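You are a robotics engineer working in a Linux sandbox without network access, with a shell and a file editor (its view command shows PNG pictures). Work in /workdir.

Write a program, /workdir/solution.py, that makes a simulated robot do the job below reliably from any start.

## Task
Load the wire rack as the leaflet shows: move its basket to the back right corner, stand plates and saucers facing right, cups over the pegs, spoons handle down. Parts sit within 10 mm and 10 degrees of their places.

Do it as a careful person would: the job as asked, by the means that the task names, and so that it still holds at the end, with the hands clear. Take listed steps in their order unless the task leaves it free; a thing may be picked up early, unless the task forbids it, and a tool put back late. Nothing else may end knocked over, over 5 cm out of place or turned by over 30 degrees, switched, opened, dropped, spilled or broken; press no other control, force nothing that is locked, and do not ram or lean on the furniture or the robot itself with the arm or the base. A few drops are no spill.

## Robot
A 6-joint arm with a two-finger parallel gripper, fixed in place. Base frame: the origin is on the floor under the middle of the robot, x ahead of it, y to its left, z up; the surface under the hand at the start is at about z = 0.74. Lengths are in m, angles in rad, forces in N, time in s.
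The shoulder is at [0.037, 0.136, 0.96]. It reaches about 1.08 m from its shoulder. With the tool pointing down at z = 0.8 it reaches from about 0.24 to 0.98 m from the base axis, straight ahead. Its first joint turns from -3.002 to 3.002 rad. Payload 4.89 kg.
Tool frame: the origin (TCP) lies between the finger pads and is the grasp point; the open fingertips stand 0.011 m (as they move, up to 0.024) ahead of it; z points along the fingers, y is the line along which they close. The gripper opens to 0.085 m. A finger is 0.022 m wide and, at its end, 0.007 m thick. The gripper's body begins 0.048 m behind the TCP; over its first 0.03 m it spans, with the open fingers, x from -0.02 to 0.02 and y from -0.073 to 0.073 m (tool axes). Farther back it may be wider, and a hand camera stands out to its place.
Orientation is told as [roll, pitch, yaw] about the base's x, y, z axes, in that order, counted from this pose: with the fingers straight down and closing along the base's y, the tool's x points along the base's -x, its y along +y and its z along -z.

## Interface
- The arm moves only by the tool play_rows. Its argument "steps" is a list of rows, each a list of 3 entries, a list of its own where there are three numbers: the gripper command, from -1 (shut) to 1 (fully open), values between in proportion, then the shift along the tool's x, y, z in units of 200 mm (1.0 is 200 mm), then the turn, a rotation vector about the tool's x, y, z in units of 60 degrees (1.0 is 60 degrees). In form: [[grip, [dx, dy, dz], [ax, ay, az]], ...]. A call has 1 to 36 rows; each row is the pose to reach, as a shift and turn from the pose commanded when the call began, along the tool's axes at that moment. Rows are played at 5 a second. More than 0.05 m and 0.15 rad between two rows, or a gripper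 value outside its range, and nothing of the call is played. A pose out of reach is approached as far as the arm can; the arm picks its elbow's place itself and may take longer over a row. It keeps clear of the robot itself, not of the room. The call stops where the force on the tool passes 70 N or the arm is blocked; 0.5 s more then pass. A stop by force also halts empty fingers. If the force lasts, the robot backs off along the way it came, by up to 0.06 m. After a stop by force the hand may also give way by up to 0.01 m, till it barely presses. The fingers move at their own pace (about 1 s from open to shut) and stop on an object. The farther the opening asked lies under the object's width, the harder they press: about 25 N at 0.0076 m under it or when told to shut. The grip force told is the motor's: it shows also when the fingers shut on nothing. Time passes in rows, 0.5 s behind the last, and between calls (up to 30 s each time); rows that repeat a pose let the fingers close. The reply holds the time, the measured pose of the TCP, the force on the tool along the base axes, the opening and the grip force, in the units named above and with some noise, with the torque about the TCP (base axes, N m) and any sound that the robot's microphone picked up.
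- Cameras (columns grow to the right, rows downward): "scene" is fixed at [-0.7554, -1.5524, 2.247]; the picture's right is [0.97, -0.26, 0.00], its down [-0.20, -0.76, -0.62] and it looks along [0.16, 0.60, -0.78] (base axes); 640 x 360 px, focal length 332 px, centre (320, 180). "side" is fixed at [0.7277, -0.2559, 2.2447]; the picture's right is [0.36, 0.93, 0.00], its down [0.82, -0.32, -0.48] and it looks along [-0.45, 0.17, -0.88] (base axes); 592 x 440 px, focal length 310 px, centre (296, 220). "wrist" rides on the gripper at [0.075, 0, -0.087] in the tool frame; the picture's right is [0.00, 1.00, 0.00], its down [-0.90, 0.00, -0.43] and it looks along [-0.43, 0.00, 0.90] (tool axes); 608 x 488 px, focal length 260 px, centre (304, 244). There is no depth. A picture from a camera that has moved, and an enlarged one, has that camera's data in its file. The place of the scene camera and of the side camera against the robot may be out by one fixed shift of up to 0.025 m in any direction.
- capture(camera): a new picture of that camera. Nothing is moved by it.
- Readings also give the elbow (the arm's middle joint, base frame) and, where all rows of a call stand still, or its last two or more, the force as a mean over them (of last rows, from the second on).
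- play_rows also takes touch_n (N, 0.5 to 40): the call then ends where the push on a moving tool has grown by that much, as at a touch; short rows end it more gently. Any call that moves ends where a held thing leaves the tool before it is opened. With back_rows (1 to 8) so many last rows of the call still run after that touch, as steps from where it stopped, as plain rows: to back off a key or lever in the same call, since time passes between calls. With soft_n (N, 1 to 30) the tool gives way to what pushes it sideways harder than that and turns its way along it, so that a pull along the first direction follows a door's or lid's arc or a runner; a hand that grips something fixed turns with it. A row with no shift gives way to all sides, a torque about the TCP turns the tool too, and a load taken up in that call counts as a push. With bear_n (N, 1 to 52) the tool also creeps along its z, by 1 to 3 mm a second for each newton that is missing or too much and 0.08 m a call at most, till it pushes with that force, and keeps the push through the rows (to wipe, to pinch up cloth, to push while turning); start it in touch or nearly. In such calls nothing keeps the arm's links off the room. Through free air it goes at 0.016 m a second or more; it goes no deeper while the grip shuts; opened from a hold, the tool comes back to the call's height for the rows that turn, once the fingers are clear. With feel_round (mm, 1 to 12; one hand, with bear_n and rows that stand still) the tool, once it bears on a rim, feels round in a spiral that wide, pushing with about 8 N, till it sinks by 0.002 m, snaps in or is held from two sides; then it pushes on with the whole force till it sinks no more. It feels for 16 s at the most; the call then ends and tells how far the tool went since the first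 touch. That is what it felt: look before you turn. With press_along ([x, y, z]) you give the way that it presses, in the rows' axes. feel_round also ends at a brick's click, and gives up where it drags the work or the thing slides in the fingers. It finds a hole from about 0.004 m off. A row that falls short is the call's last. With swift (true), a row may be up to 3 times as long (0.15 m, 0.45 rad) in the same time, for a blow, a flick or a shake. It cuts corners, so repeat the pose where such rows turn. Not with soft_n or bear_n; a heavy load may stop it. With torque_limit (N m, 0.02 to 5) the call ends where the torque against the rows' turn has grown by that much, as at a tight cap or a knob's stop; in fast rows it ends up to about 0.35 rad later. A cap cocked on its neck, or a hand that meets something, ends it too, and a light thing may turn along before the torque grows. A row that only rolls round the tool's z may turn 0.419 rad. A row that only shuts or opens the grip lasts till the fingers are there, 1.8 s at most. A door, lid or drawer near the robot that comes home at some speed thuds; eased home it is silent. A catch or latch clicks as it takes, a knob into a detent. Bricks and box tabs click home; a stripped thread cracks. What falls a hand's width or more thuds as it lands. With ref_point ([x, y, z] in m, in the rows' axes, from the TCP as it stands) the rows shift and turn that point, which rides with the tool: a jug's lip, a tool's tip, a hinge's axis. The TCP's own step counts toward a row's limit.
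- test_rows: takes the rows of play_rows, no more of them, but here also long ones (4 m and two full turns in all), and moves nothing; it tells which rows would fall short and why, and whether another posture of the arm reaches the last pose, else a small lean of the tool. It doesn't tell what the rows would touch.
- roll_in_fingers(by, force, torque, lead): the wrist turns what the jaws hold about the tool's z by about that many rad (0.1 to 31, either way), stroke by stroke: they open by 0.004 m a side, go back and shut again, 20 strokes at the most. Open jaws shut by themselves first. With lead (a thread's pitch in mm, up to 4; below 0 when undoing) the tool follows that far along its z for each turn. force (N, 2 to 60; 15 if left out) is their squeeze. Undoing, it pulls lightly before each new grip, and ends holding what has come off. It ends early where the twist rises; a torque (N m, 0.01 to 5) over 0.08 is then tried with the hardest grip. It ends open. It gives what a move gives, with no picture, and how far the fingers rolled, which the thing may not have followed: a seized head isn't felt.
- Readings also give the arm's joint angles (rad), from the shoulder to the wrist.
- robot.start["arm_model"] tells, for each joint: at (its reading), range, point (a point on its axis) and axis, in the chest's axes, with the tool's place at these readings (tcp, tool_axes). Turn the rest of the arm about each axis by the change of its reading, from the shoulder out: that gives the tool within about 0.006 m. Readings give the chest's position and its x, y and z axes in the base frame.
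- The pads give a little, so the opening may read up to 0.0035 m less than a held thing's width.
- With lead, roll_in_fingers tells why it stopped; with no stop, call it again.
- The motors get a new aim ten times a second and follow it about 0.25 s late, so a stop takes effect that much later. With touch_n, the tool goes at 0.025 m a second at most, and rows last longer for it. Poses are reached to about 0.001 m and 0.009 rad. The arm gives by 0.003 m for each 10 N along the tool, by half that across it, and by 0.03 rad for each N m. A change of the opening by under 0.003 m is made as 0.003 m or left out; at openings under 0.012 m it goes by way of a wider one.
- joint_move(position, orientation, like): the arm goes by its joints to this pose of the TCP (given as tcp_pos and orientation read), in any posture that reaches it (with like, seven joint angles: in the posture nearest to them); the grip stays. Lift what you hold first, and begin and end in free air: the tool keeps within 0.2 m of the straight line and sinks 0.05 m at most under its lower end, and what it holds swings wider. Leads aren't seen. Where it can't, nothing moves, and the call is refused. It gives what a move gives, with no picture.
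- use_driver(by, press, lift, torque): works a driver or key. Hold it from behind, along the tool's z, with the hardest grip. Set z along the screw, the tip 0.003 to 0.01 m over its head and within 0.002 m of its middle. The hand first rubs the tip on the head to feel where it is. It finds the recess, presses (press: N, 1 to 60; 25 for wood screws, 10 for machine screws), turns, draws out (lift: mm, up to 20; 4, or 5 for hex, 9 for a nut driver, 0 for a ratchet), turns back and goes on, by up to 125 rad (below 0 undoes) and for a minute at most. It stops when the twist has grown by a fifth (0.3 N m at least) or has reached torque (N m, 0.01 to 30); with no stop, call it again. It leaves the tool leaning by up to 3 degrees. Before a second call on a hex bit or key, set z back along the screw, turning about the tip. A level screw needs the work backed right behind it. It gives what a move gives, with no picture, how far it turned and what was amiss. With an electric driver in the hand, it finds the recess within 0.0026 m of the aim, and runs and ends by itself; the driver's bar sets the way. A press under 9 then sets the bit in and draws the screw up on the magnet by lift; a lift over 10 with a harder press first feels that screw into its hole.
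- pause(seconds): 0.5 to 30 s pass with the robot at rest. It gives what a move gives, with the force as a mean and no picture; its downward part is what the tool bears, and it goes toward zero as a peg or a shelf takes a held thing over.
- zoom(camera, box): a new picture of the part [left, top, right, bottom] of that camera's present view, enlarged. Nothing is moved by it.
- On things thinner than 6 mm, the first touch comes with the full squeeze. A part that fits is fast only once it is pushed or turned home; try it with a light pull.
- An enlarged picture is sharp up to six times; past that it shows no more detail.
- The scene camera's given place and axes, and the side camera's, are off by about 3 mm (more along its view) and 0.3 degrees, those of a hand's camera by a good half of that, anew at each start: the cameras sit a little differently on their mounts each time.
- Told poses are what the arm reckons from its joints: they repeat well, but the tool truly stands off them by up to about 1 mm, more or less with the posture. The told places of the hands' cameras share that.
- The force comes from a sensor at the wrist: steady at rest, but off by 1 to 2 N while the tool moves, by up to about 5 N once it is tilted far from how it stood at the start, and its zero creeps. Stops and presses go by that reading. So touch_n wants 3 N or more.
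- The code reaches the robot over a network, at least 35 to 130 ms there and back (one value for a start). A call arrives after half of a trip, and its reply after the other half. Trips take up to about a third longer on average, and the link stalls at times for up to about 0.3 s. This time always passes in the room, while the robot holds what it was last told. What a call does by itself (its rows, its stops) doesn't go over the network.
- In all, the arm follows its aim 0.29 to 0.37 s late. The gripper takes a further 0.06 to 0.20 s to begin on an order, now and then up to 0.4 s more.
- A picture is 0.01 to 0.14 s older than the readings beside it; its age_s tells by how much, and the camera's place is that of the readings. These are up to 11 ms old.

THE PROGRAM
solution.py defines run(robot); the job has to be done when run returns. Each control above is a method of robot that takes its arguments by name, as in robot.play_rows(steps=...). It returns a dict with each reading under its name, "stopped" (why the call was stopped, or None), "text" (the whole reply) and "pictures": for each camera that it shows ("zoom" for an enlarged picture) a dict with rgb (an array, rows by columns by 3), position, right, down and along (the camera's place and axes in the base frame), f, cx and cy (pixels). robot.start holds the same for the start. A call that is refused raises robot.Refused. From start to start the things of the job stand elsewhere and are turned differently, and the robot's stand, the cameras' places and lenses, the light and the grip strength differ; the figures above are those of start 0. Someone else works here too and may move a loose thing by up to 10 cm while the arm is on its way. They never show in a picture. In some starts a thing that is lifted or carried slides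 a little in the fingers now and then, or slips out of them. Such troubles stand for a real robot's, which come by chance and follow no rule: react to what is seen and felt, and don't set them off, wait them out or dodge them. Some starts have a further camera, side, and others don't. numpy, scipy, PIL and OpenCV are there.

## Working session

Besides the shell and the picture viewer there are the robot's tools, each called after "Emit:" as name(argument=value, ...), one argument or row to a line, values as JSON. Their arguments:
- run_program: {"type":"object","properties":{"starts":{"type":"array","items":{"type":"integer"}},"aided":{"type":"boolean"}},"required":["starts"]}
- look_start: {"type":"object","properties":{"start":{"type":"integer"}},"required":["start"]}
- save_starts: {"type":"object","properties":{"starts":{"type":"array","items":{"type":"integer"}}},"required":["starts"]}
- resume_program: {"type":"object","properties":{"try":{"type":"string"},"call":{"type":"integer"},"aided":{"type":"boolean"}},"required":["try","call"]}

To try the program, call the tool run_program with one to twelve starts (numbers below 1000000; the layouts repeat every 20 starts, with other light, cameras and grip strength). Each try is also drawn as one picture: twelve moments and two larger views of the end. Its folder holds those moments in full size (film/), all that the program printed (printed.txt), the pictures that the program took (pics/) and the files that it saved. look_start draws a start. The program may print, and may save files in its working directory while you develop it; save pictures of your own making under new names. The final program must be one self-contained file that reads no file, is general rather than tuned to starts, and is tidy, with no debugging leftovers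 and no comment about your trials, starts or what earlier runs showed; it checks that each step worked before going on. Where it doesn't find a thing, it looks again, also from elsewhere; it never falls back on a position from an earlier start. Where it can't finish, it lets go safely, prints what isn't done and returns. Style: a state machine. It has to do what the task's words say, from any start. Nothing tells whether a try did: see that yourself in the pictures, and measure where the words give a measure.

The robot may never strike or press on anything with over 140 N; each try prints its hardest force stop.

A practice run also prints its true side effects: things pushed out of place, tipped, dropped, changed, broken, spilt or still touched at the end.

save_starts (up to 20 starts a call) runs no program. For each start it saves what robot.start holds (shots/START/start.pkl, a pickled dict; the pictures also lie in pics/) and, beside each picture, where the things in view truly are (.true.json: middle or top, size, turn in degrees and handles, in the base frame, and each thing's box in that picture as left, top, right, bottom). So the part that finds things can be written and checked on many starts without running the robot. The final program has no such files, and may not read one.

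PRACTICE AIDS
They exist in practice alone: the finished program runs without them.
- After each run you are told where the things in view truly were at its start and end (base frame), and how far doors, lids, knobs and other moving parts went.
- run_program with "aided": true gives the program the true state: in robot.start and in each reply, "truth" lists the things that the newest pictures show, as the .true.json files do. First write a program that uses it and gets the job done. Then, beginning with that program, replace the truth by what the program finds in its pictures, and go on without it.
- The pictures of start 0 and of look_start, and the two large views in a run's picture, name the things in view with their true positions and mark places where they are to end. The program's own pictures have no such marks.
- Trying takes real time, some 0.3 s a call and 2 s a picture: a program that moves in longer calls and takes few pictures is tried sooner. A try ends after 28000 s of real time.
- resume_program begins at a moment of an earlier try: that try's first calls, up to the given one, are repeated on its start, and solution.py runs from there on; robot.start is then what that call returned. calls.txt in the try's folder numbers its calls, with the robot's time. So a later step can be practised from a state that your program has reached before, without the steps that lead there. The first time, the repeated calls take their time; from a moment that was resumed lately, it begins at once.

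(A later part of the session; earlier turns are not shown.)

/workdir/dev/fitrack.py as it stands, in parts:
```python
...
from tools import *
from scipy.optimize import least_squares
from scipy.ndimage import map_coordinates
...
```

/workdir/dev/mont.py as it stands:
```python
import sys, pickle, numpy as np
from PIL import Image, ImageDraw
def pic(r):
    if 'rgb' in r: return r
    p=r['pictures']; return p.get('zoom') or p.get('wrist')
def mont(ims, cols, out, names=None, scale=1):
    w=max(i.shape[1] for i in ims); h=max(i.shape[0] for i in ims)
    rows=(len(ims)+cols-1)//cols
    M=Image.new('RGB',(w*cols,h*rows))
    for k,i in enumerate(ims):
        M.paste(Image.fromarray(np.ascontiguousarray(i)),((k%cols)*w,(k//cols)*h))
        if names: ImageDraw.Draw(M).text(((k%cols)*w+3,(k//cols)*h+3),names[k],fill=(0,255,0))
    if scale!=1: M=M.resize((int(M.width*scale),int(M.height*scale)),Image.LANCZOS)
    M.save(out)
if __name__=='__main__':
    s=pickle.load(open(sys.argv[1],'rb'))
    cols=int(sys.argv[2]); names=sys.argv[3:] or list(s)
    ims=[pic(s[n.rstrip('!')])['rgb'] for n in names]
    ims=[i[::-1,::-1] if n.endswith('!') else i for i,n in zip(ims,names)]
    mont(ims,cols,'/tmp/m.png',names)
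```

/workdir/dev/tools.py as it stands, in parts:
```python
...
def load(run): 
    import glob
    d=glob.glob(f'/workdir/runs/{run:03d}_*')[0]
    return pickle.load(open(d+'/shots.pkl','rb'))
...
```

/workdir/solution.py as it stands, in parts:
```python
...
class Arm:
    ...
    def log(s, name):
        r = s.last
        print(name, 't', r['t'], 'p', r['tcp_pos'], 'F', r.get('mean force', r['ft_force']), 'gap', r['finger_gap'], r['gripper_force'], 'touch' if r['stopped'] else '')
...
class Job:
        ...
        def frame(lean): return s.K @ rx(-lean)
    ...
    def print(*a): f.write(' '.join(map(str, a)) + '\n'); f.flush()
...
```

View /tmp/m.png

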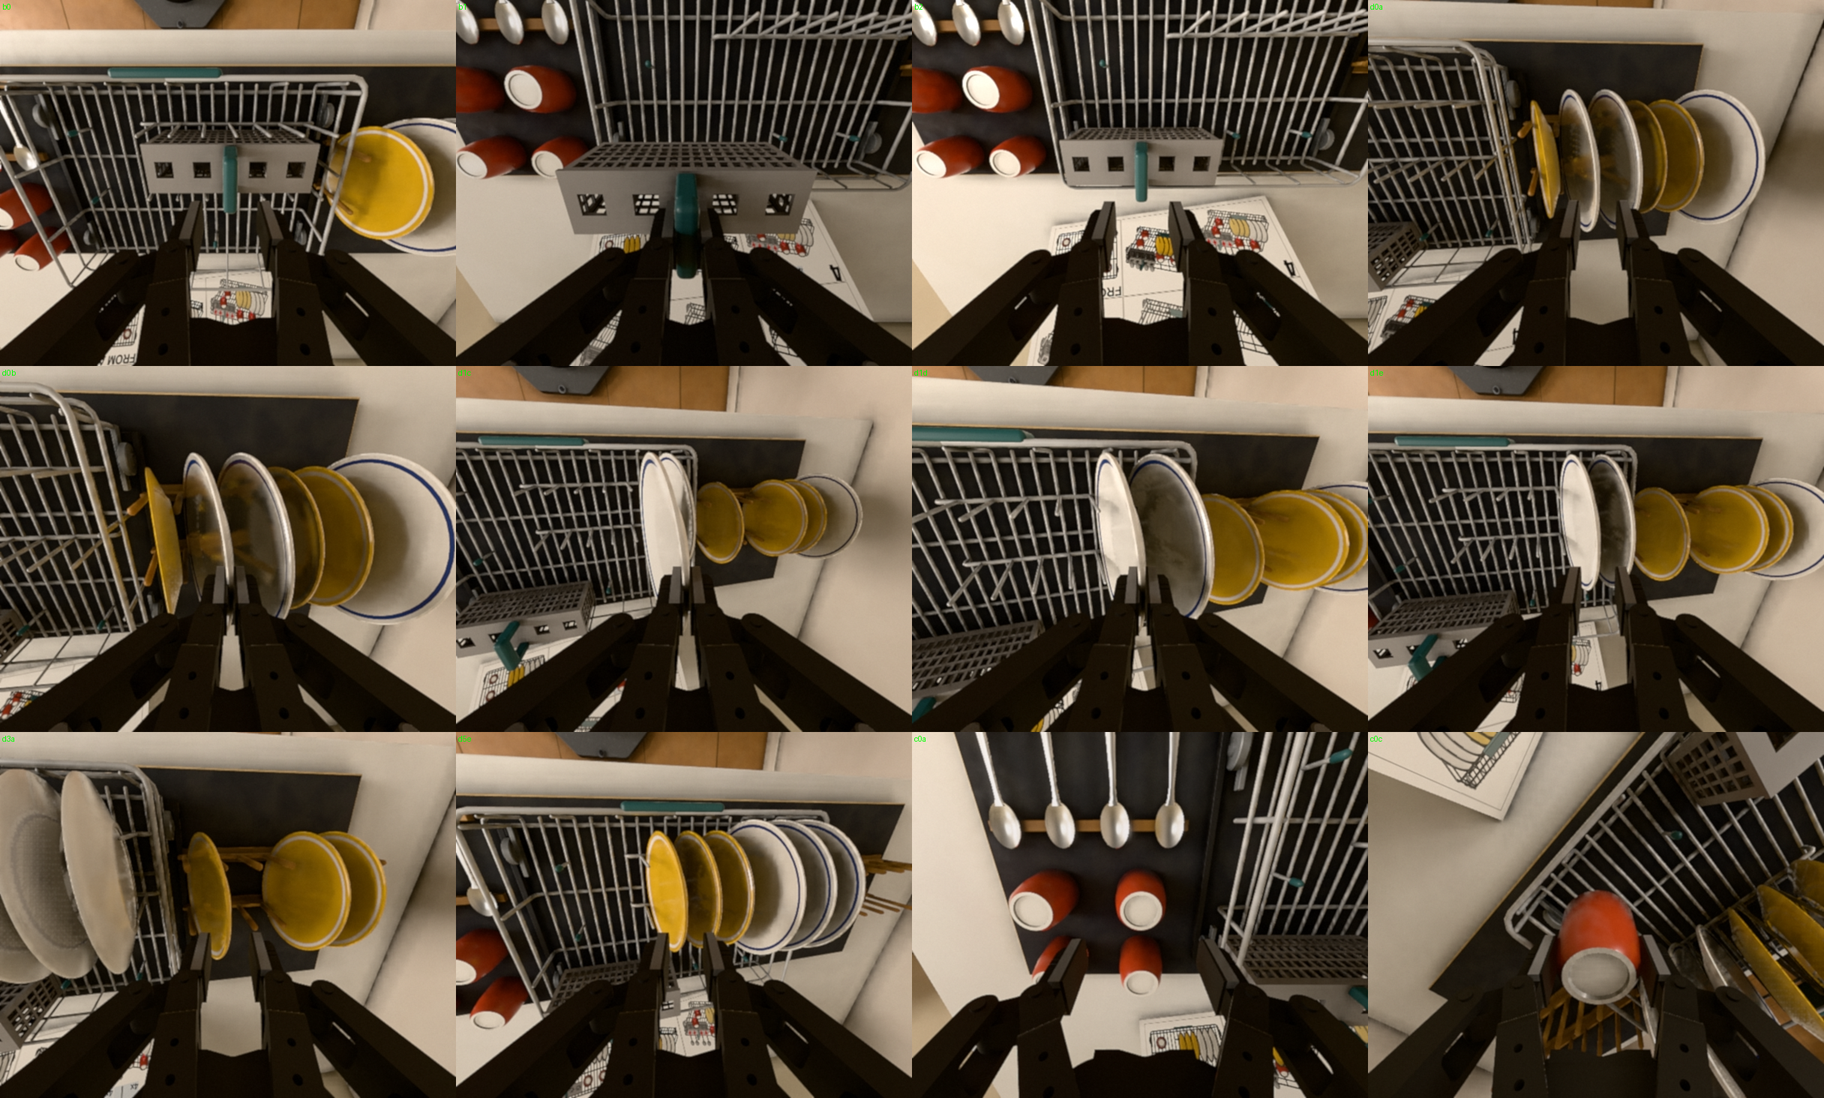

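```bash
cd /workdir && cat > /tmp/a.py <<'E'
import sys; sys.path.insert(0,'dev')
from tools import *
s=pickle.load(open('runs/011_start4/shots.pkl','rb'))
names='s1a s1b s1c s1d s1e s1g s1h s1i s1j s1k s3h s3k'.split()
mont([pic(s[n])['rgb'][:360,80:528] for n in names],4,'/tmp/m.png',names,1.0)
E
python3 /tmp/a.py
```

```text
(no output)
```

View /tmp/m.png

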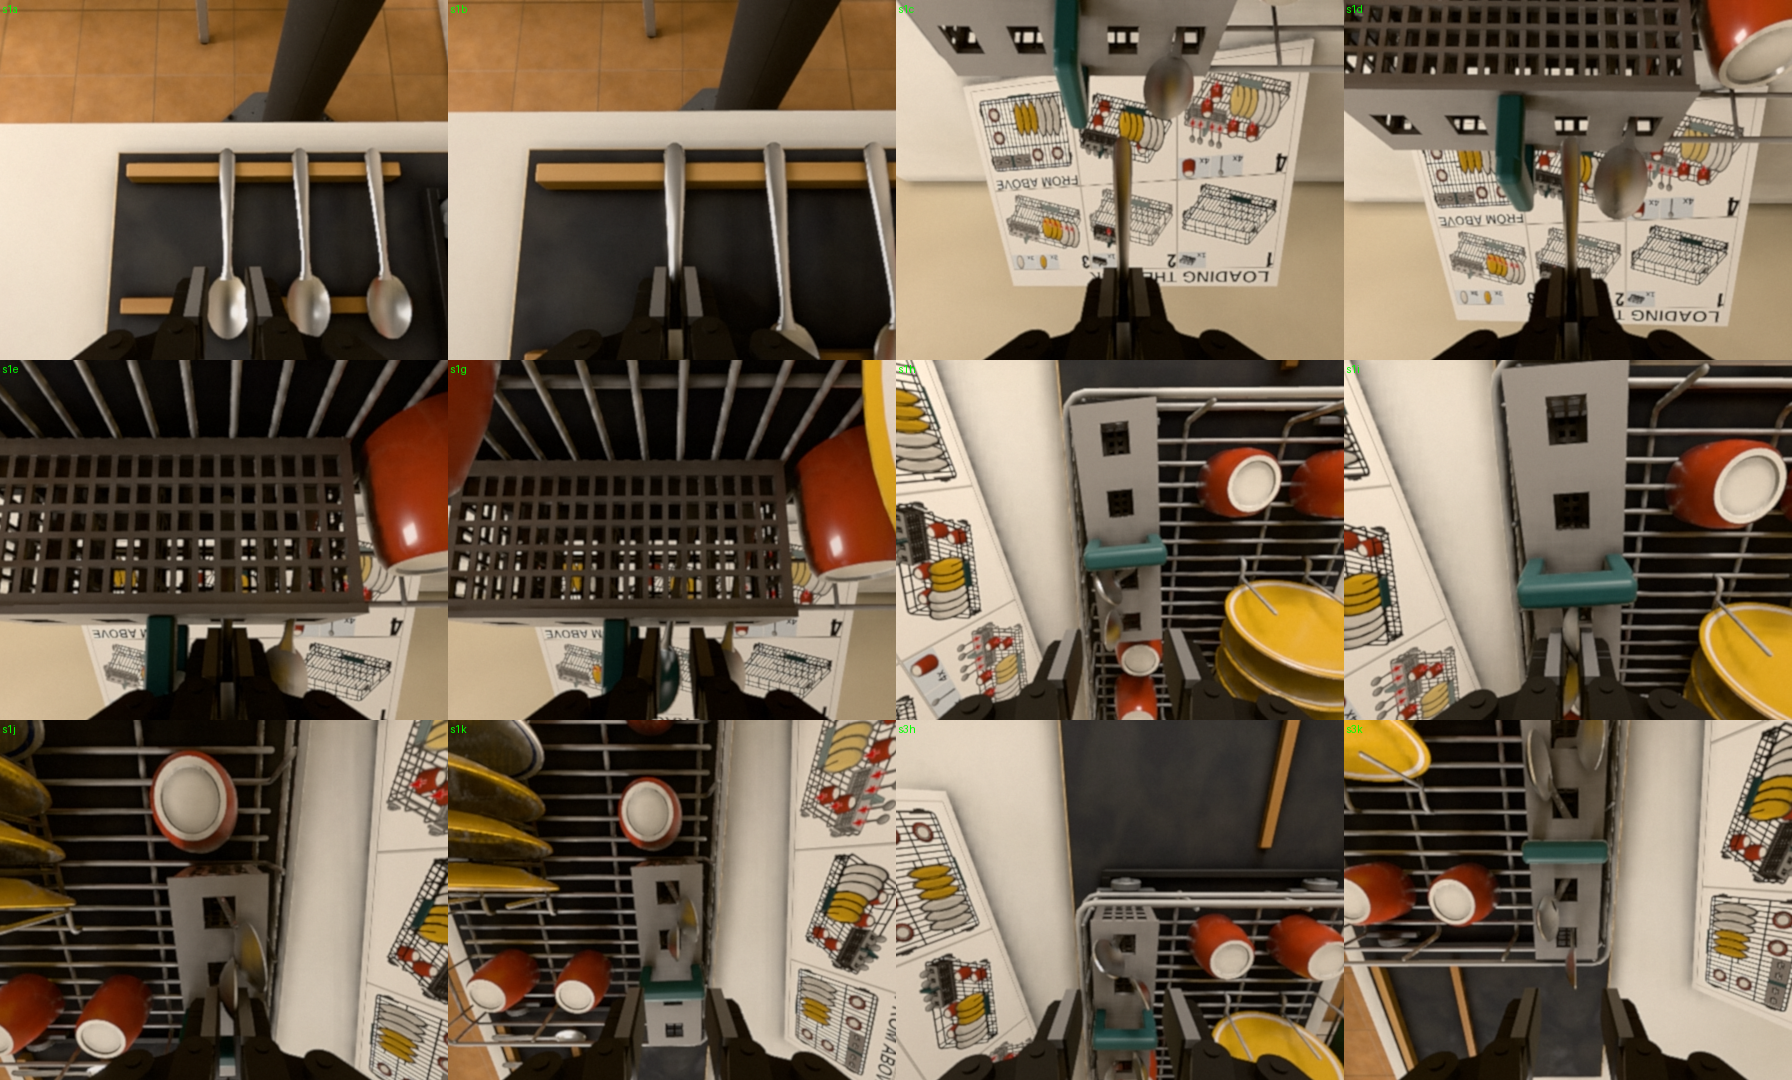

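```bash
cd /workdir
mkdir -p dev/parts && cat > dev/parts/10_geometry.py <<'E'
# ---------------------------------------------------------------- geometry

EX, EY, EZ = np.eye(3)
DOWN = np.diag([-1.0, 1.0, -1.0])  # tool axes with the fingers straight down


def turn(vector):
    """Rotation matrix of a rotation vector in degrees."""
    return Rotation.from_rotvec(np.array(vector, float), degrees=True).as_matrix()


def turn_of(matrix):
    return Rotation.from_matrix(matrix).as_rotvec(degrees=True)


def unit(v):
    return v / np.maximum(np.linalg.norm(v, axis=-1, keepdims=True), 1e-9)


def angle_between(a, b):
    return np.degrees(np.arccos(np.clip(unit(a) @ unit(b), -1, 1)))


def swing(a, b):
    """The shortest rotation that takes direction a to direction b."""
    return turn(unit(np.cross(a, b)) * angle_between(a, b))


def wrap(angle, period=360):
    return (angle + period / 2) % period - period / 2


def heading(v):
    return np.degrees(np.arctan2(v[1], v[0]))


def grid(*axes):
    return np.stack(np.meshgrid(*axes, indexing='ij'), -1).reshape(-1, len(axes)).astype(float)


def span(reach, step):
    return np.arange(-reach, reach + step / 2, step)


def arc(radius, z=0.0, start=0, end=360, count=36):
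    """Points of a circle round the z axis."""
    a = np.radians(start + (end - start) * (np.arange(count) + 0.5) / count)
    return np.column_stack([radius * np.cos(a), radius * np.sin(a), np.full(count, z)])


class Pose:
    """A rigid placement; @ applies it to another pose or to points."""

    def __init__(self, p=(0, 0, 0), R=np.eye(3)):
        self.p, self.R = np.array(p, float), R

    def __matmul__(self, other):
        if isinstance(other, Pose):
            return Pose(self @ other.p, self.R @ other.R)
        return np.asarray(other, float) @ self.R.T + self.p

    def __add__(self, shift):
        return Pose(self.p + shift, self.R)

    def __sub__(self, shift):
        return Pose(self.p - shift, self.R)

    @property
    def inv(self):
        return Pose(-self.p @ self.R, self.R.T)

    x = property(lambda self: self.R[:, 0])
    y = property(lambda self: self.R[:, 1])
    z = property(lambda self: self.R[:, 2])

    def nudged(self, six):
        """Shifted along and turned about its own axes."""
        return self @ Pose(six[:3], turn(six[3:]))

    def turned_about(self, point, R):
        return Pose(point + R @ (self.p - point), R @ self.R)


def level(p, yaw=0.0):
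    return Pose(p, turn(EZ * yaw))
E
cat > dev/parts/00_head.py <<'E'
"""Load the wire rack as its leaflet shows: basket, plates and saucers, cups, spoons.

Lengths are in mm and angles in degrees. The rack's frame has x to the back, y to the left and
z up from the board that it stands on. Every thing is found by fitting its outline to pictures
of the hand's camera: before it is gripped, in the hand, and after it is let go.
"""
import cv2
import numpy as np
from scipy.optimize import least_squares
from scipy.spatial.transform import Rotation

E
cat > dev/parts/20_vision.py <<'E'
# ---------------------------------------------------------------- pictures and outline fitting

class View:
    """A picture of the hand's camera, with the camera's and the tool's pose."""

    def __init__(self, picture, tool, gap, mount):
        self.rgb = cv2.GaussianBlur(picture['rgb'].astype(np.float32), (0, 0), 0.7)
        axes = np.column_stack([picture['right'], picture['down'], picture['along']])
        self.told = Pose(np.array(picture['position']) * 1000, Rotation.from_matrix(axes).as_matrix())
        self.camera = self.told.nudged(mount)
        self.f, self.centre = picture['f'], np.array([picture['cx'], picture['cy']])
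        self.size = np.array(self.rgb.shape[1::-1])
        self.tool, self.gap, self.channels = tool, gap, {}

    def project(self, points):
        """Pixels of the points, and how many pixels a millimetre makes there."""
        local = (points - self.camera.p) @ self.camera.R
        scale = self.f / np.maximum(local[..., 2], 1.0)
        return self.centre + local[..., :2] * scale[..., None], scale

    def sees(self, points):
        """Whether the points are in the picture and not behind the fingers."""
        pixels = self.project(points)[0]
        seen = np.all((pixels > 3) & (pixels < self.size - 3), -1)
        eye = self.tool.inv @ self.camera.p
        ray = self.tool.inv @ points - eye
        for face in (12.0, -12.0):
            share = (face - eye[0]) / np.minimum(ray[..., 0], -1e-6)
            y = abs(eye[1] + share * ray[..., 1]) - self.gap / 2
            z = eye[2] + share * ray[..., 2] - finger_reach(self.gap)
            seen &= ~((share < 1) & (z < 2) & ((y > -2) | (z < -45)) & (y < 16 - 0.7 * z))
        return seen

    def channel(self, name):
        """A measure of brightness or colour for each pixel, free of exposure and colour cast."""
        if name not in self.channels:
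            few = self.rgb[::4, ::4].reshape(-1, 3)
            grey = few[few.min(1) > 0.6 * few.max(1)]
            grey = grey if len(grey) > 200 else few
            white = grey[grey[:, 1] >= np.percentile(grey[:, 1], 90)].mean(0)
            r, g, b = np.moveaxis(self.rgb / np.maximum(white, 20), -1, 0)
            self.channels[name] = CHANNELS[name](r, g, b).astype(np.float32)
        return self.channels[name]

    def sample(self, name, pixels):
        return map_coordinates(self.channel(name), np.moveaxis(pixels[..., ::-1] - 0.5, -1, 0),
                               order=1, mode='nearest')

    def probe(self, name, points):
        """The channel at the points; NaN where they are not seen."""
        return np.where(self.sees(points), self.sample(name, self.project(points)[0]), np.nan)


CHANNELS = {
    'light': lambda r, g, b: np.log(np.minimum(np.minimum(r, g), b) + 0.15),
    'red': lambda r, g, b: np.clip((r - 1.4 * g) / (r + g + 0.1) * 4, 0, 1),
    'teal': lambda r, g, b: np.clip((np.minimum(g, b) - r) / (r + g + 0.1) * 6, 0, 1),
    'yellow': lambda r, g, b: np.clip((g - b) / (g + b + 0.1) * 2, 0, 1),
    'blue': lambda r, g, b: (b - r) / (b + r + 0.1) * 2 - 0.5 * np.log(r + 0.15),
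    'pale': lambda r, g, b: (b - g) / (b + g + 0.1) * 2,
}


class Marks:
    """Samples along lines that show on a thing, in the thing's own frame.

    A line with a width is a stripe in which the channel is high. One without is an edge, with
    the channel high on the side that `across` points to, or on either side if not `signed`.
    """

    def __init__(self, channel, points, along, across=None, width=0.0, signed=True, least=0.12):
        self.channel, self.points, self.along = channel, points, unit(along)
        self.across = np.cross(EZ, self.along) if across is None else unit(across)
        self.width, self.signed, self.least = width, signed, least

    @classmethod
    def straight(cls, channel, segments, spacing, **kind):
        points, along = [], []
        for a, b in np.array(segments, float):
            count = max(2, int(np.linalg.norm(b - a) / spacing))
            points.append(a + (b - a) * (np.arange(count)[:, None] + 0.5) / count)
            along.append(np.tile(b - a, (count, 1)))
        return cls(channel, np.concatenate(points), np.concatenate(along), **kind)

    def responses(self, view, pose, offsets):
        """How strongly the line shows at each sample, moved across itself by each offset."""
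        points = pose @ self.points
        pixels, scale = view.project(points)
        normal = unit(view.project(points + self.along @ pose.R.T)[0] - pixels)[:, ::-1] * [1, -1]
        side = view.project(points + self.across @ pose.R.T)[0] - pixels
        normal *= np.where((side * normal).sum(1) < 0, -1, 1)[:, None]

        def at(extra):
            steps = offsets * scale[:, None] + extra
            return view.sample(self.channel, pixels[:, None] + normal[:, None] * steps[..., None])

        if self.width:
            half = np.maximum(self.width / 2 * scale[:, None], 1.2)
            inside = max(0.0, 0.0) + half - 1.2
            rise = at(-inside) - at(-half - 1.8)
            fall = at(inside) - at(half + 1.8)
            strength = 0.75 * np.minimum(rise, fall) + 0.25 * np.maximum(rise, fall) * (rise * fall > 0)
        else:
            strength = at(1.5) - at(-1.5)
            strength = strength if self.signed else abs(strength)
        return strength, pixels, normal, scale

    def match(self, view, pose, reach):
        """The seen samples, and for those that have a line near them its pixel and normal."""
        offsets = np.linspace(-reach, reach, 41)
        strength, pixels, normal, scale = self.responses(view, pose, offsets)
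        best = np.argmax(strength * (1 - 0.4 * (offsets / reach) ** 2), 1)
        rows = np.arange(len(best))
        for _ in range(3):
            best = np.clip(best, 1, 39)
            best += np.sign(strength[rows, best + 1] - strength[rows, best - 1]).astype(int) * (
                strength[rows, best] < np.maximum(strength[rows, best + 1], strength[rows, best - 1]))
        seen = view.sees(pose @ self.points)
        found = seen & (strength[rows, best] > self.least) & (best > 0) & (best < 40)
        target = pixels + normal * (offsets[best] * scale)[:, None]
        return seen, self.points[found], target[found], normal[found], scale[found]


def misfit(view, pose, matches):
    """How far, in mm, matched samples lie from their lines in the picture."""
    _, points, target, normal, scale = matches
    return ((view.project(pose @ points)[0] - target) * normal).sum(1) / scale


def fit(views, outline, pose, slack, reaches=(4, 2.5, 1.5)):
    """Fit a thing's pose to the views; return it with the share of its outline that agrees.

    `outline(eye)` gives the thing's marks as seen from a point in its frame; `slack` tells how
    freely it may shift along and turn about its axes (0 holds one fixed).
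    """
    slack = np.array(slack, float)
    six, free = np.zeros(6), slack > 0

    def matches(reach):
        now = pose.nudged(six)
        return [(view, marks.match(view, now, reach))
                for view in views for marks in outline(now.inv @ view.camera.p)]

    def residuals(values):
        six[free] = values
        now = pose.nudged(six)
        return np.concatenate([misfit(view, now, m) for view, m in found] + [values / slack[free]])

    for reach in reaches:
        found = matches(reach)
        six[free] = least_squares(residuals, six[free], loss='cauchy', f_scale=reach / 4, max_nfev=12).x
    found, pose = matches(1.5), pose.nudged(six)
    agreeing = sum((abs(misfit(view, pose, m)) < 0.9).sum() for view, m in found)
    return pose, agreeing / max(sum(m[0].sum() for _, m in found), 20)


def mean_seen(values, default=0.0):
    """Mean over the last axis that skips NaN, or the default where most of it is NaN."""
    count = np.isfinite(values).sum(-1)
    return np.where(count > values.shape[-1] / 3, np.nansum(values, -1) / np.maximum(count, 1), default)
E
cat > dev/parts/30_rack.py <<'E'
# ---------------------------------------------------------------- the rack

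WIRE_PITCH = 18.0
FLOOR, MID_RAIL, RIM = 18.3, 53.0, 88.0
TINE_ROWS, TINE_BAR, TINE_TOP, TINE_LEAN = (-24.0, -92.0), 32.5, 104.0, 0.09
TINES = 148.4 - 31.0 * np.arange(7)
RACK_WIRES = (
    [[(-125, y, FLOOR), (125, y, FLOOR)] for y in span(162, WIRE_PITCH)]
    + [[(x, -160, 15), (x, 160, 15)] for x in (-128, -45, 45, 128)]
    + [[(x, -160, z), (x, 160, z)] for x in (-140, 140) for z in (MID_RAIL, RIM)]
    + [[(-120, y, z), (120, y, z)] for y in (-180, 180) for z in (MID_RAIL, RIM)]
    + [[(x, -50, TINE_BAR), (x, 155, TINE_BAR)] for x in TINE_ROWS]
    + [[(x, y, TINE_BAR), (x, y + TINE_LEAN * (TINE_TOP - TINE_BAR), TINE_TOP)]
       for x in TINE_ROWS for y in TINES])
RACK_MARKS = Marks.straight('light', RACK_WIRES, 14, width=3.8, least=0.2)
RACK_HANDLE = grid([-144], span(40, 10), [RIM + 3])


def rack_outline(eye):
    return [RACK_MARKS]


def search_rack(view, board_z):
    """Rough pose of the rack: from the even pitch of its floor wires, then from all its wires."""
    cell, count = 3.0, 384
    middle = view.camera.p[:2] - view.tool.x[:2] * 100
    axis = (np.arange(count) - count / 2) * cell
    ground = grid(middle[0] + axis, middle[1] + axis, [board_z + FLOOR])
    flat = view.probe('light', ground).reshape(count, count).astype(np.float32)
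    known = np.isfinite(flat)
    flat[~known] = np.nanmean(flat)
    flat = np.clip(flat - cv2.GaussianBlur(flat, (0, 0), 3), -0.15, 0.15) * known
    best = (0,)
    for yaw in range(0, 180, 2):
        phase = (ground @ turn(EZ * yaw)[:, 1]).reshape(count, count) * 2 * np.pi / WIRE_PITCH
        waves = [cv2.blur(flat * wave(phase), (40, 40)) for wave in (np.cos, np.sin)]
        power = cv2.blur(np.hypot(*waves), (60, 60))
        best = max(best, (power.max(), yaw, power.argmax()))
    _, yaw, index = best
    light = view.channel('light')
    view.channels['stripes'] = np.clip(cv2.GaussianBlur(light, (0, 0), 0.5)
                                       - cv2.GaussianBlur(light, (0, 0), 2.5), -0.15, 0.15)
    pose = level(ground[index] - EZ * FLOOR, yaw)
    for shifts, yaws in ((grid(span(72, 4), span(72, 4), [0]), (-2, 0, 2, 178, 180, 182)),
                         (grid(span(6, 2), span(6, 2), span(8, 4)), span(2, 0.5))):
        found = []
        for angle in yaws:
            trial = pose @ level((0, 0, 0), angle)
            moved = (shifts @ trial.R.T)[:, None]
            score = (mean_seen(view.probe('stripes', trial @ RACK_MARKS.points[::2] + moved))
                     + 0.02 * mean_seen(view.probe('teal', trial @ RACK_HANDLE + moved)))
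            found.append((score.max(), trial + moved[score.argmax(), 0]))
        pose = max(found, key=lambda item: item[0])[1]
    return fit([view], rack_outline, pose, (10, 10, 5, 0, 0, 3))


def calibrate(views, rack):
    """Fit the rack and the camera's true seat on the hand together, from differing views."""
    values = np.zeros(10)

    def apply(values):
        for view in views:
            view.camera = view.told.nudged(values[:6])
        return rack @ level(values[6:9], values[9])

    def residuals(values):
        pose = apply(values)
        return np.concatenate([misfit(view, pose, m) for view, m in zip(views, found)]
                              + [values[:3] / 2, values[3:6] / 0.2])

    for reach in (7, 6, 5, 4, 3, 2, 1.5):
        pose = apply(values)
        found = [RACK_MARKS.match(view, pose, reach) for view in views]
        values = least_squares(residuals, values, loss='cauchy', f_scale=reach / 4, max_nfev=12).x
    return apply(values), values[:6]
E
cat > dev/parts/15_hand.py <<'E'
# ---------------------------------------------------------------- the hand's shape

def finger_reach(gap):
    """How far the fingertips stand ahead of the TCP at this opening."""
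    return 24.3 - 13.3 * (gap / 85) ** 2.3
E
sed -i 's/^from scipy.optimize/from scipy.ndimage import map_coordinates\nfrom scipy.optimize/' dev/parts/00_head.py
cat > dev/build.py <<'E'
"""python3 dev/build.py [extra.py ...]: dev/sol.py = parts; solution.py = parts + extras"""
import glob, sys
src = '\n\n'.join(open(f).read().strip('\n') + '\n' for f in sorted(glob.glob('/workdir/dev/parts/*.py')))
open('/workdir/dev/sol.py', 'w').write(src)
if len(sys.argv) > 1:
    open('/workdir/solution.py', 'w').write('\n\n'.join([src] + [open('/workdir/dev/' + f).read() for f in sys.argv[1:] if f != 'final']))
E
cat > dev/dv.py <<'E'
import sys, os, pickle, glob, time, json
sys.path.insert(0,'/workdir/dev')
os.system('python3 /workdir/dev/build.py')
from sol import *
from mont import mont, pic
np.set_printoptions(precision=1, suppress=True, linewidth=160)
def view_of(r, mount=np.zeros(6)):
    tool = Pose(np.array(r['tcp_pos'])*1000, Rotation.from_euler('xyz', r['orientation']).as_matrix() @ DOWN)
    v = View(pic(r), tool, r['finger_gap']*1000, mount); v.truth = r.get('truth'); return v
def draw(v, items, colours=((255,0,0),(0,255,0),(0,128,255),(255,0,255))):
    im = v.rgb.clip(0,255).astype(np.uint8).copy()
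    for k, X in enumerate(items):
        for (u, w), s in zip(v.project(X)[0], v.sees(X)):
            if s: im[int(w):int(w)+1, max(int(u)-1,0):int(u)+2] = colours[k%4]; im[max(int(w)-1,0):int(w)+2, int(u)] = colours[k%4]
    return im
def true(truth, name): return [dict(t, c=np.array(t['centre'])*1000) for t in truth if name in t['name']]
E
cat > /tmp/a.py <<'E'
exec(open('/workdir/dev/dv.py').read())
for i in range(20):
    s=pickle.load(open(f'/workdir/shots/{i}/start.pkl','rb')); v=view_of(s)
    tr=[t for f in glob.glob(f'/workdir/shots/{i}/pics/*.true.json') for t in (lambda j: j if isinstance(j,list) else j.get('things',j))(json.load(open(f))) if 'small wire rack' in t['name']]
    t0=time.time(); pose,q=search_rack(v,762)
    print(i, pose.p-np.array([*tr[0]['centre'][:2],.762])*1000, round(heading(pose.x),1), round(q,2), round(time.time()-t0,1))
E
python3 /tmp/a.py
```

```text
0 [ 1.3 -2.3 -0.8] 0.2 0.59 1.2
1 [  4.7 -72.6  -2.2] 0.0 0.4 1.2Traceback (most recent call last):
  File "/tmp/a.py", line 6, in <module>
    print(i, pose.p-np.array([*tr[0]['centre'][:2],.762])*1000, round(heading(pose.x),1), round(q,2), round(time.time()-t0,1))
                               ~~^^^
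IndexError: list index out of range
```

```bash
cd /workdir && grep -h -r "STOP\|stopped" runs/*/printed.txt runs/*/log.txt 2>/dev/null | cut -c1-260 | sort | uniq -c | sort -rn | head -12; grep -h "touch\|asked" runs/010_start0/calls.txt | head -3 | cut -c1-300; python3 - <<'E'
import pickle
s=pickle.load(open('/workdir/runs/011_start4/shots.pkl','rb'))
r=s['b1']; print({k:v for k,v in r.items() if k not in('pictures','truth')}); print(r['truth'][0])
E
```

```text
      2 stopped in row 7: the force on the tool changed by as much as was asked; the commanded pose now lies on the row's line, as far along as the tool got
      2 STOP stopped in row 3: the held thing left the tool; the commanded pose is now the measured one
      1 stopped t: 14.5
      1 chest axes: [[1.0, 0.0, 0.0], [0.0, 1.0, 0.0], [0.0, 0.0, 1.0]] dict_keys(['stopped', 'text', 't', 'tcp_pos', 'orientation', 'ft_force', 'wrist_torque', 'finger_gap', 'gripper_force', 'joint angles', 'elbow', "joints allow a turn about the tool's z of", 'chest
      1 STOP 182.1 stopped in row 5: the held thing left the tool; the commanded pose is now the measured one
      1 STOP 114.0 stopped in row 5: the held thing left the tool; the commanded pose is now the measured one
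{'stopped': None, 'text': 'taken', 'taken': ''}
{'name': 'slotted basket', 'centre': [0.691, 0.048, 0.923], 'size': [0.17, 0.052, 0.124], 'yaw': -90.0, 'tilt': 0, 'foot_top_z': [0.861, 0.985]}
```

```bash
cd /workdir && cat > dev/parts/50_arm.py <<'E'
# ---------------------------------------------------------------- the arm

SHOULDER_OFFSET = 136.0
WRIST_RANGE = 168.0


class Trouble(Exception):
    """A step did not go as planned."""


class Slipped(Trouble):
    """The held thing left the fingers."""


def arm_heading(p):
    """The first joint's angle with the hand over this point."""
    return heading(p) - np.degrees(np.arcsin(min(SHOULDER_OFFSET / np.hypot(p[0], p[1]), 1)))


def lean_and_yaw(tool):
    """Split a tool pose into a lean and a yaw, the yaw counted within the wrist's range."""
    lean = swing(-EZ, tool.z)
    middle = arm_heading(tool.p)
    return turn_of(lean), middle + wrap(heading(-(lean.T @ tool.x)) - middle)


def wrist_allows(tool):
    return abs(lean_and_yaw(tool)[1] - arm_heading(tool.p)) < WRIST_RANGE


class Arm:
    """Moves the tool through poses and takes pictures with the hand's camera."""

    def __init__(self, robot):
        self.robot, self.opening, self.mount = robot, 85.0, np.zeros(6)
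        self.read(robot.start)
        self.whole = self.view_of(robot.start['pictures']['wrist'])
        self.seat = self.tool.inv @ self.whole.told

    def read(self, reply):
        self.tool = Pose(np.array(reply['tcp_pos']) * 1000,
                         Rotation.from_euler('xyz', reply['orientation']).as_matrix() @ DOWN)
        self.gap = reply['finger_gap'] * 1000
        self.force = np.array(reply.get('mean force', reply['ft_force']))

    def path(self, waypoints, step, turn_step):
        poses, start = [], self.tool
        for end in waypoints:
            (lean0, yaw0), (lean1, yaw1) = lean_and_yaw(start), lean_and_yaw(end)
            turning = np.linalg.norm(lean1 - lean0) + abs(yaw1 - yaw0)
            count = max(1, int(np.ceil(max(np.linalg.norm(end.p - start.p) / step, turning / turn_step))))
            for t in np.arange(1, count + 1) / count:
                poses.append(Pose(start.p + t * (end.p - start.p), turn(lean0 + t * (lean1 - lean0))
                                  @ turn(EZ * (yaw0 + t * (yaw1 - yaw0))) @ DOWN))
            start = end
        return poses or [start]

    def rows(self, poses, origin):
        grip = float(np.clip(self.opening / 85 * 2 - 1, -1, 1))
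        steps = [origin.inv @ pose for pose in poses]
        return [[grip, list(step.p / 200), list(turn_of(step.R) / 60)] for step in steps]

    def move(self, *waypoints, gap=None, step=40, turn_step=7.5, rest=1, touch=None):
        """Go through the waypoints; with `touch` (N), stop at a touch and return True then."""
        self.opening = self.opening if gap is None else gap
        poses, origin = self.path(waypoints, step, turn_step), self.tool
        poses += poses[-1:] * rest
        guard = {'touch_n': touch} if touch else {}
        for first in range(0, len(poses), 36):
            part = poses[first:first + 36]
            reply = self.robot.play_rows(steps=self.rows(part, origin), **guard)
            self.read(reply)
            origin, why = part[-1], reply['stopped']
            if why and 'left the tool' in why:
                raise Slipped('it slipped out of the fingers')
            if why and touch and 'force' in why:
                return True
            if why or np.linalg.norm(self.tool.p - origin.p) > 12:
                raise Trouble(why or 'a pose is out of reach')
        return False

    def grip(self):
        """Shut the fingers; return the width of what they hold."""
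        self.move(gap=0, rest=2)
        return self.gap

    def view_of(self, picture):
        return View(picture, self.tool, self.gap, self.mount)

    def picture(self, target=None, width=None):
        """A picture from here: whole, or enlarged to show `width` mm round the target."""
        if width is None:
            return self.view_of(self.robot.capture(camera='wrist')['pictures']['wrist'])
        local = (self.tool @ self.seat).inv @ target
        scale, size = self.whole.f / max(local[2], 30), self.whole.size
        half = size / 2 * np.clip(width * scale / size[1], 1 / 6, 0.9)
        middle = np.clip(self.whole.centre + local[:2] * scale, half, size - half)
        box = [int(value) for value in (*(middle - half), *(middle + half))]
        return self.view_of(self.robot.zoom(camera='wrist', box=box)['pictures']['zoom'])

    def aimed(self, eye, target, yaw):
        """The tool's pose with the camera at `eye`, leaning just enough to see the target."""
        upright = turn(EZ * yaw) @ DOWN
        sight = unit(target - eye)
        local = sight @ upright
        wanted = np.array([np.clip(local[0] / local[2], -0.25, 0.05), np.clip(local[1] / local[2], -0.45, 0.45), 1])
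        R = swing(upright @ wanted, sight) @ upright
        return Pose(eye - R @ self.seat.p, R)
E
cat > dev/logger.py <<'E'
import pickle as _pickle, sys as _sys, traceback as _tb
LOG = []
class _Spy:
    def __init__(s, robot): s._r = robot; s.start = robot.start; s.Refused = robot.Refused; s.truth = robot.start.get('truth'); s.t = 0; s.n = 0
    def __getattr__(s, name):
        f = getattr(s._r, name)
        def call(**kw):
            r = f(**kw); s.truth = r.get('truth', s.truth); s.t = r.get('t', s.t); s.n += 1; return r
        return call
_view_of = Arm.view_of
def _logged(self, picture):
    import inspect
    tag = getattr(self, 'tag', None) or '/'.join(f.function for f in inspect.stack()[1:6] if f.function not in ('picture', 'run', '<listcomp>', 'look'))
    LOG.append(dict(tag=tag, picture=dict(picture, rgb=cv2.imencode('.png', picture['rgb'])[1]), tool=(self.tool.p, self.tool.R), gap=self.gap, mount=self.mount,
                    truth=getattr(self.robot, 'truth', None), n=getattr(self.robot, 'n', 0)))
    return _view_of(self, picture)
Arm.view_of = _logged
def save_log(): _pickle.dump(LOG, open('log.pkl', 'wb'))
np.set_printoptions(precision=1, suppress=True, linewidth=160)
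E
cat > dev/collect1.py <<'E'
def run(robot):
    a = Arm(_Spy(robot))
    try:
        b = heading(a.tool.p); F = level((0, 0, 0), b)
        a.move(Pose([*a.tool.p[:2], 1200], a.tool.R), a.aimed(F @ (430, 0, 1330), F @ (680, 0, 762), b), gap=85)
        a.tag = 'survey'; v = a.picture(); rack, q = search_rack(v, 762)
        t = [t for t in a.robot.truth if 'small wire rack' in t['name']]
        print('survey', rack.p, heading(rack.x), q, t and t[0]['centre'])
        if t and np.linalg.norm(rack.p[:2] - np.array(t[0]['centre'][:2]) * 1000) > 10:
            yaw = t[0]['yaw'] + 90; rack = level([*np.array(t[0]['centre'][:2]) * 1000, 762], yaw) @ Pose((3, 0, 0)); print('BAD')
        y0 = heading(rack.x)
        def look(tag, eye, target, yaw, width=None):
            a.move(a.aimed(rack @ eye, rack @ target, y0 + yaw)); a.tag = tag
            return a.picture(rack @ target, width)
        V = [look('cal', *s) for s in [((0, 70, 330), (0, 0, 20), -90), ((-270, 0, 310), (0, 0, 20), 0), ((0, -70, 330), (0, 0, 20), 90),
                                       ((-50, -230, 330), (0, 70, 20), 0), ((-60, 0, 350), (0, 0, 20), 0)]]
        rack, a.mount = calibrate(V, rack)
        print('cal', rack.p, heading(rack.x), a.mount[:3], a.mount[3:] * 10, [round(fit([v], rack_outline, rack, (3, 3, 0, 0, 0, 1))[1], 2) for v in V])
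        LOG[0]['rack'] = (rack.p, rack.R); LOG[0]['final_mount'] = a.mount
        look('basket', (-90, 57, 290), (-58, 57, 101), 0, 170)
        look('dish', (-130, 170, 300), (-30, 320, 120), 0, 230)
        look('dish', (20, 170, 300), (-30, 320, 120), 0, 230)
        look('dish', (-60, 270, 310), (-30, 320, 120), 0, 230)
        look('dish1', (-105, 261, 290), (-30, 261, 120), 0, 170)
        look('cups', (30, -300, 330), (70, -315, 40), 0)
        look('spoons', (-120, -310, 260), (-87, -315, 10), 0, 200)
    finally:
        save_log()
E
python3 - <<'E'
s=open('/workdir/dev/parts/30_rack.py').read()
s=s.replace("grid(span(72, 4), span(72, 4), [0])","grid(span(72, 4), span(108, 4), [0])")
open('/workdir/dev/parts/30_rack.py','w').write(s)
E
python3 dev/build.py logger.py collect1.py
```

```text
(no output)
```

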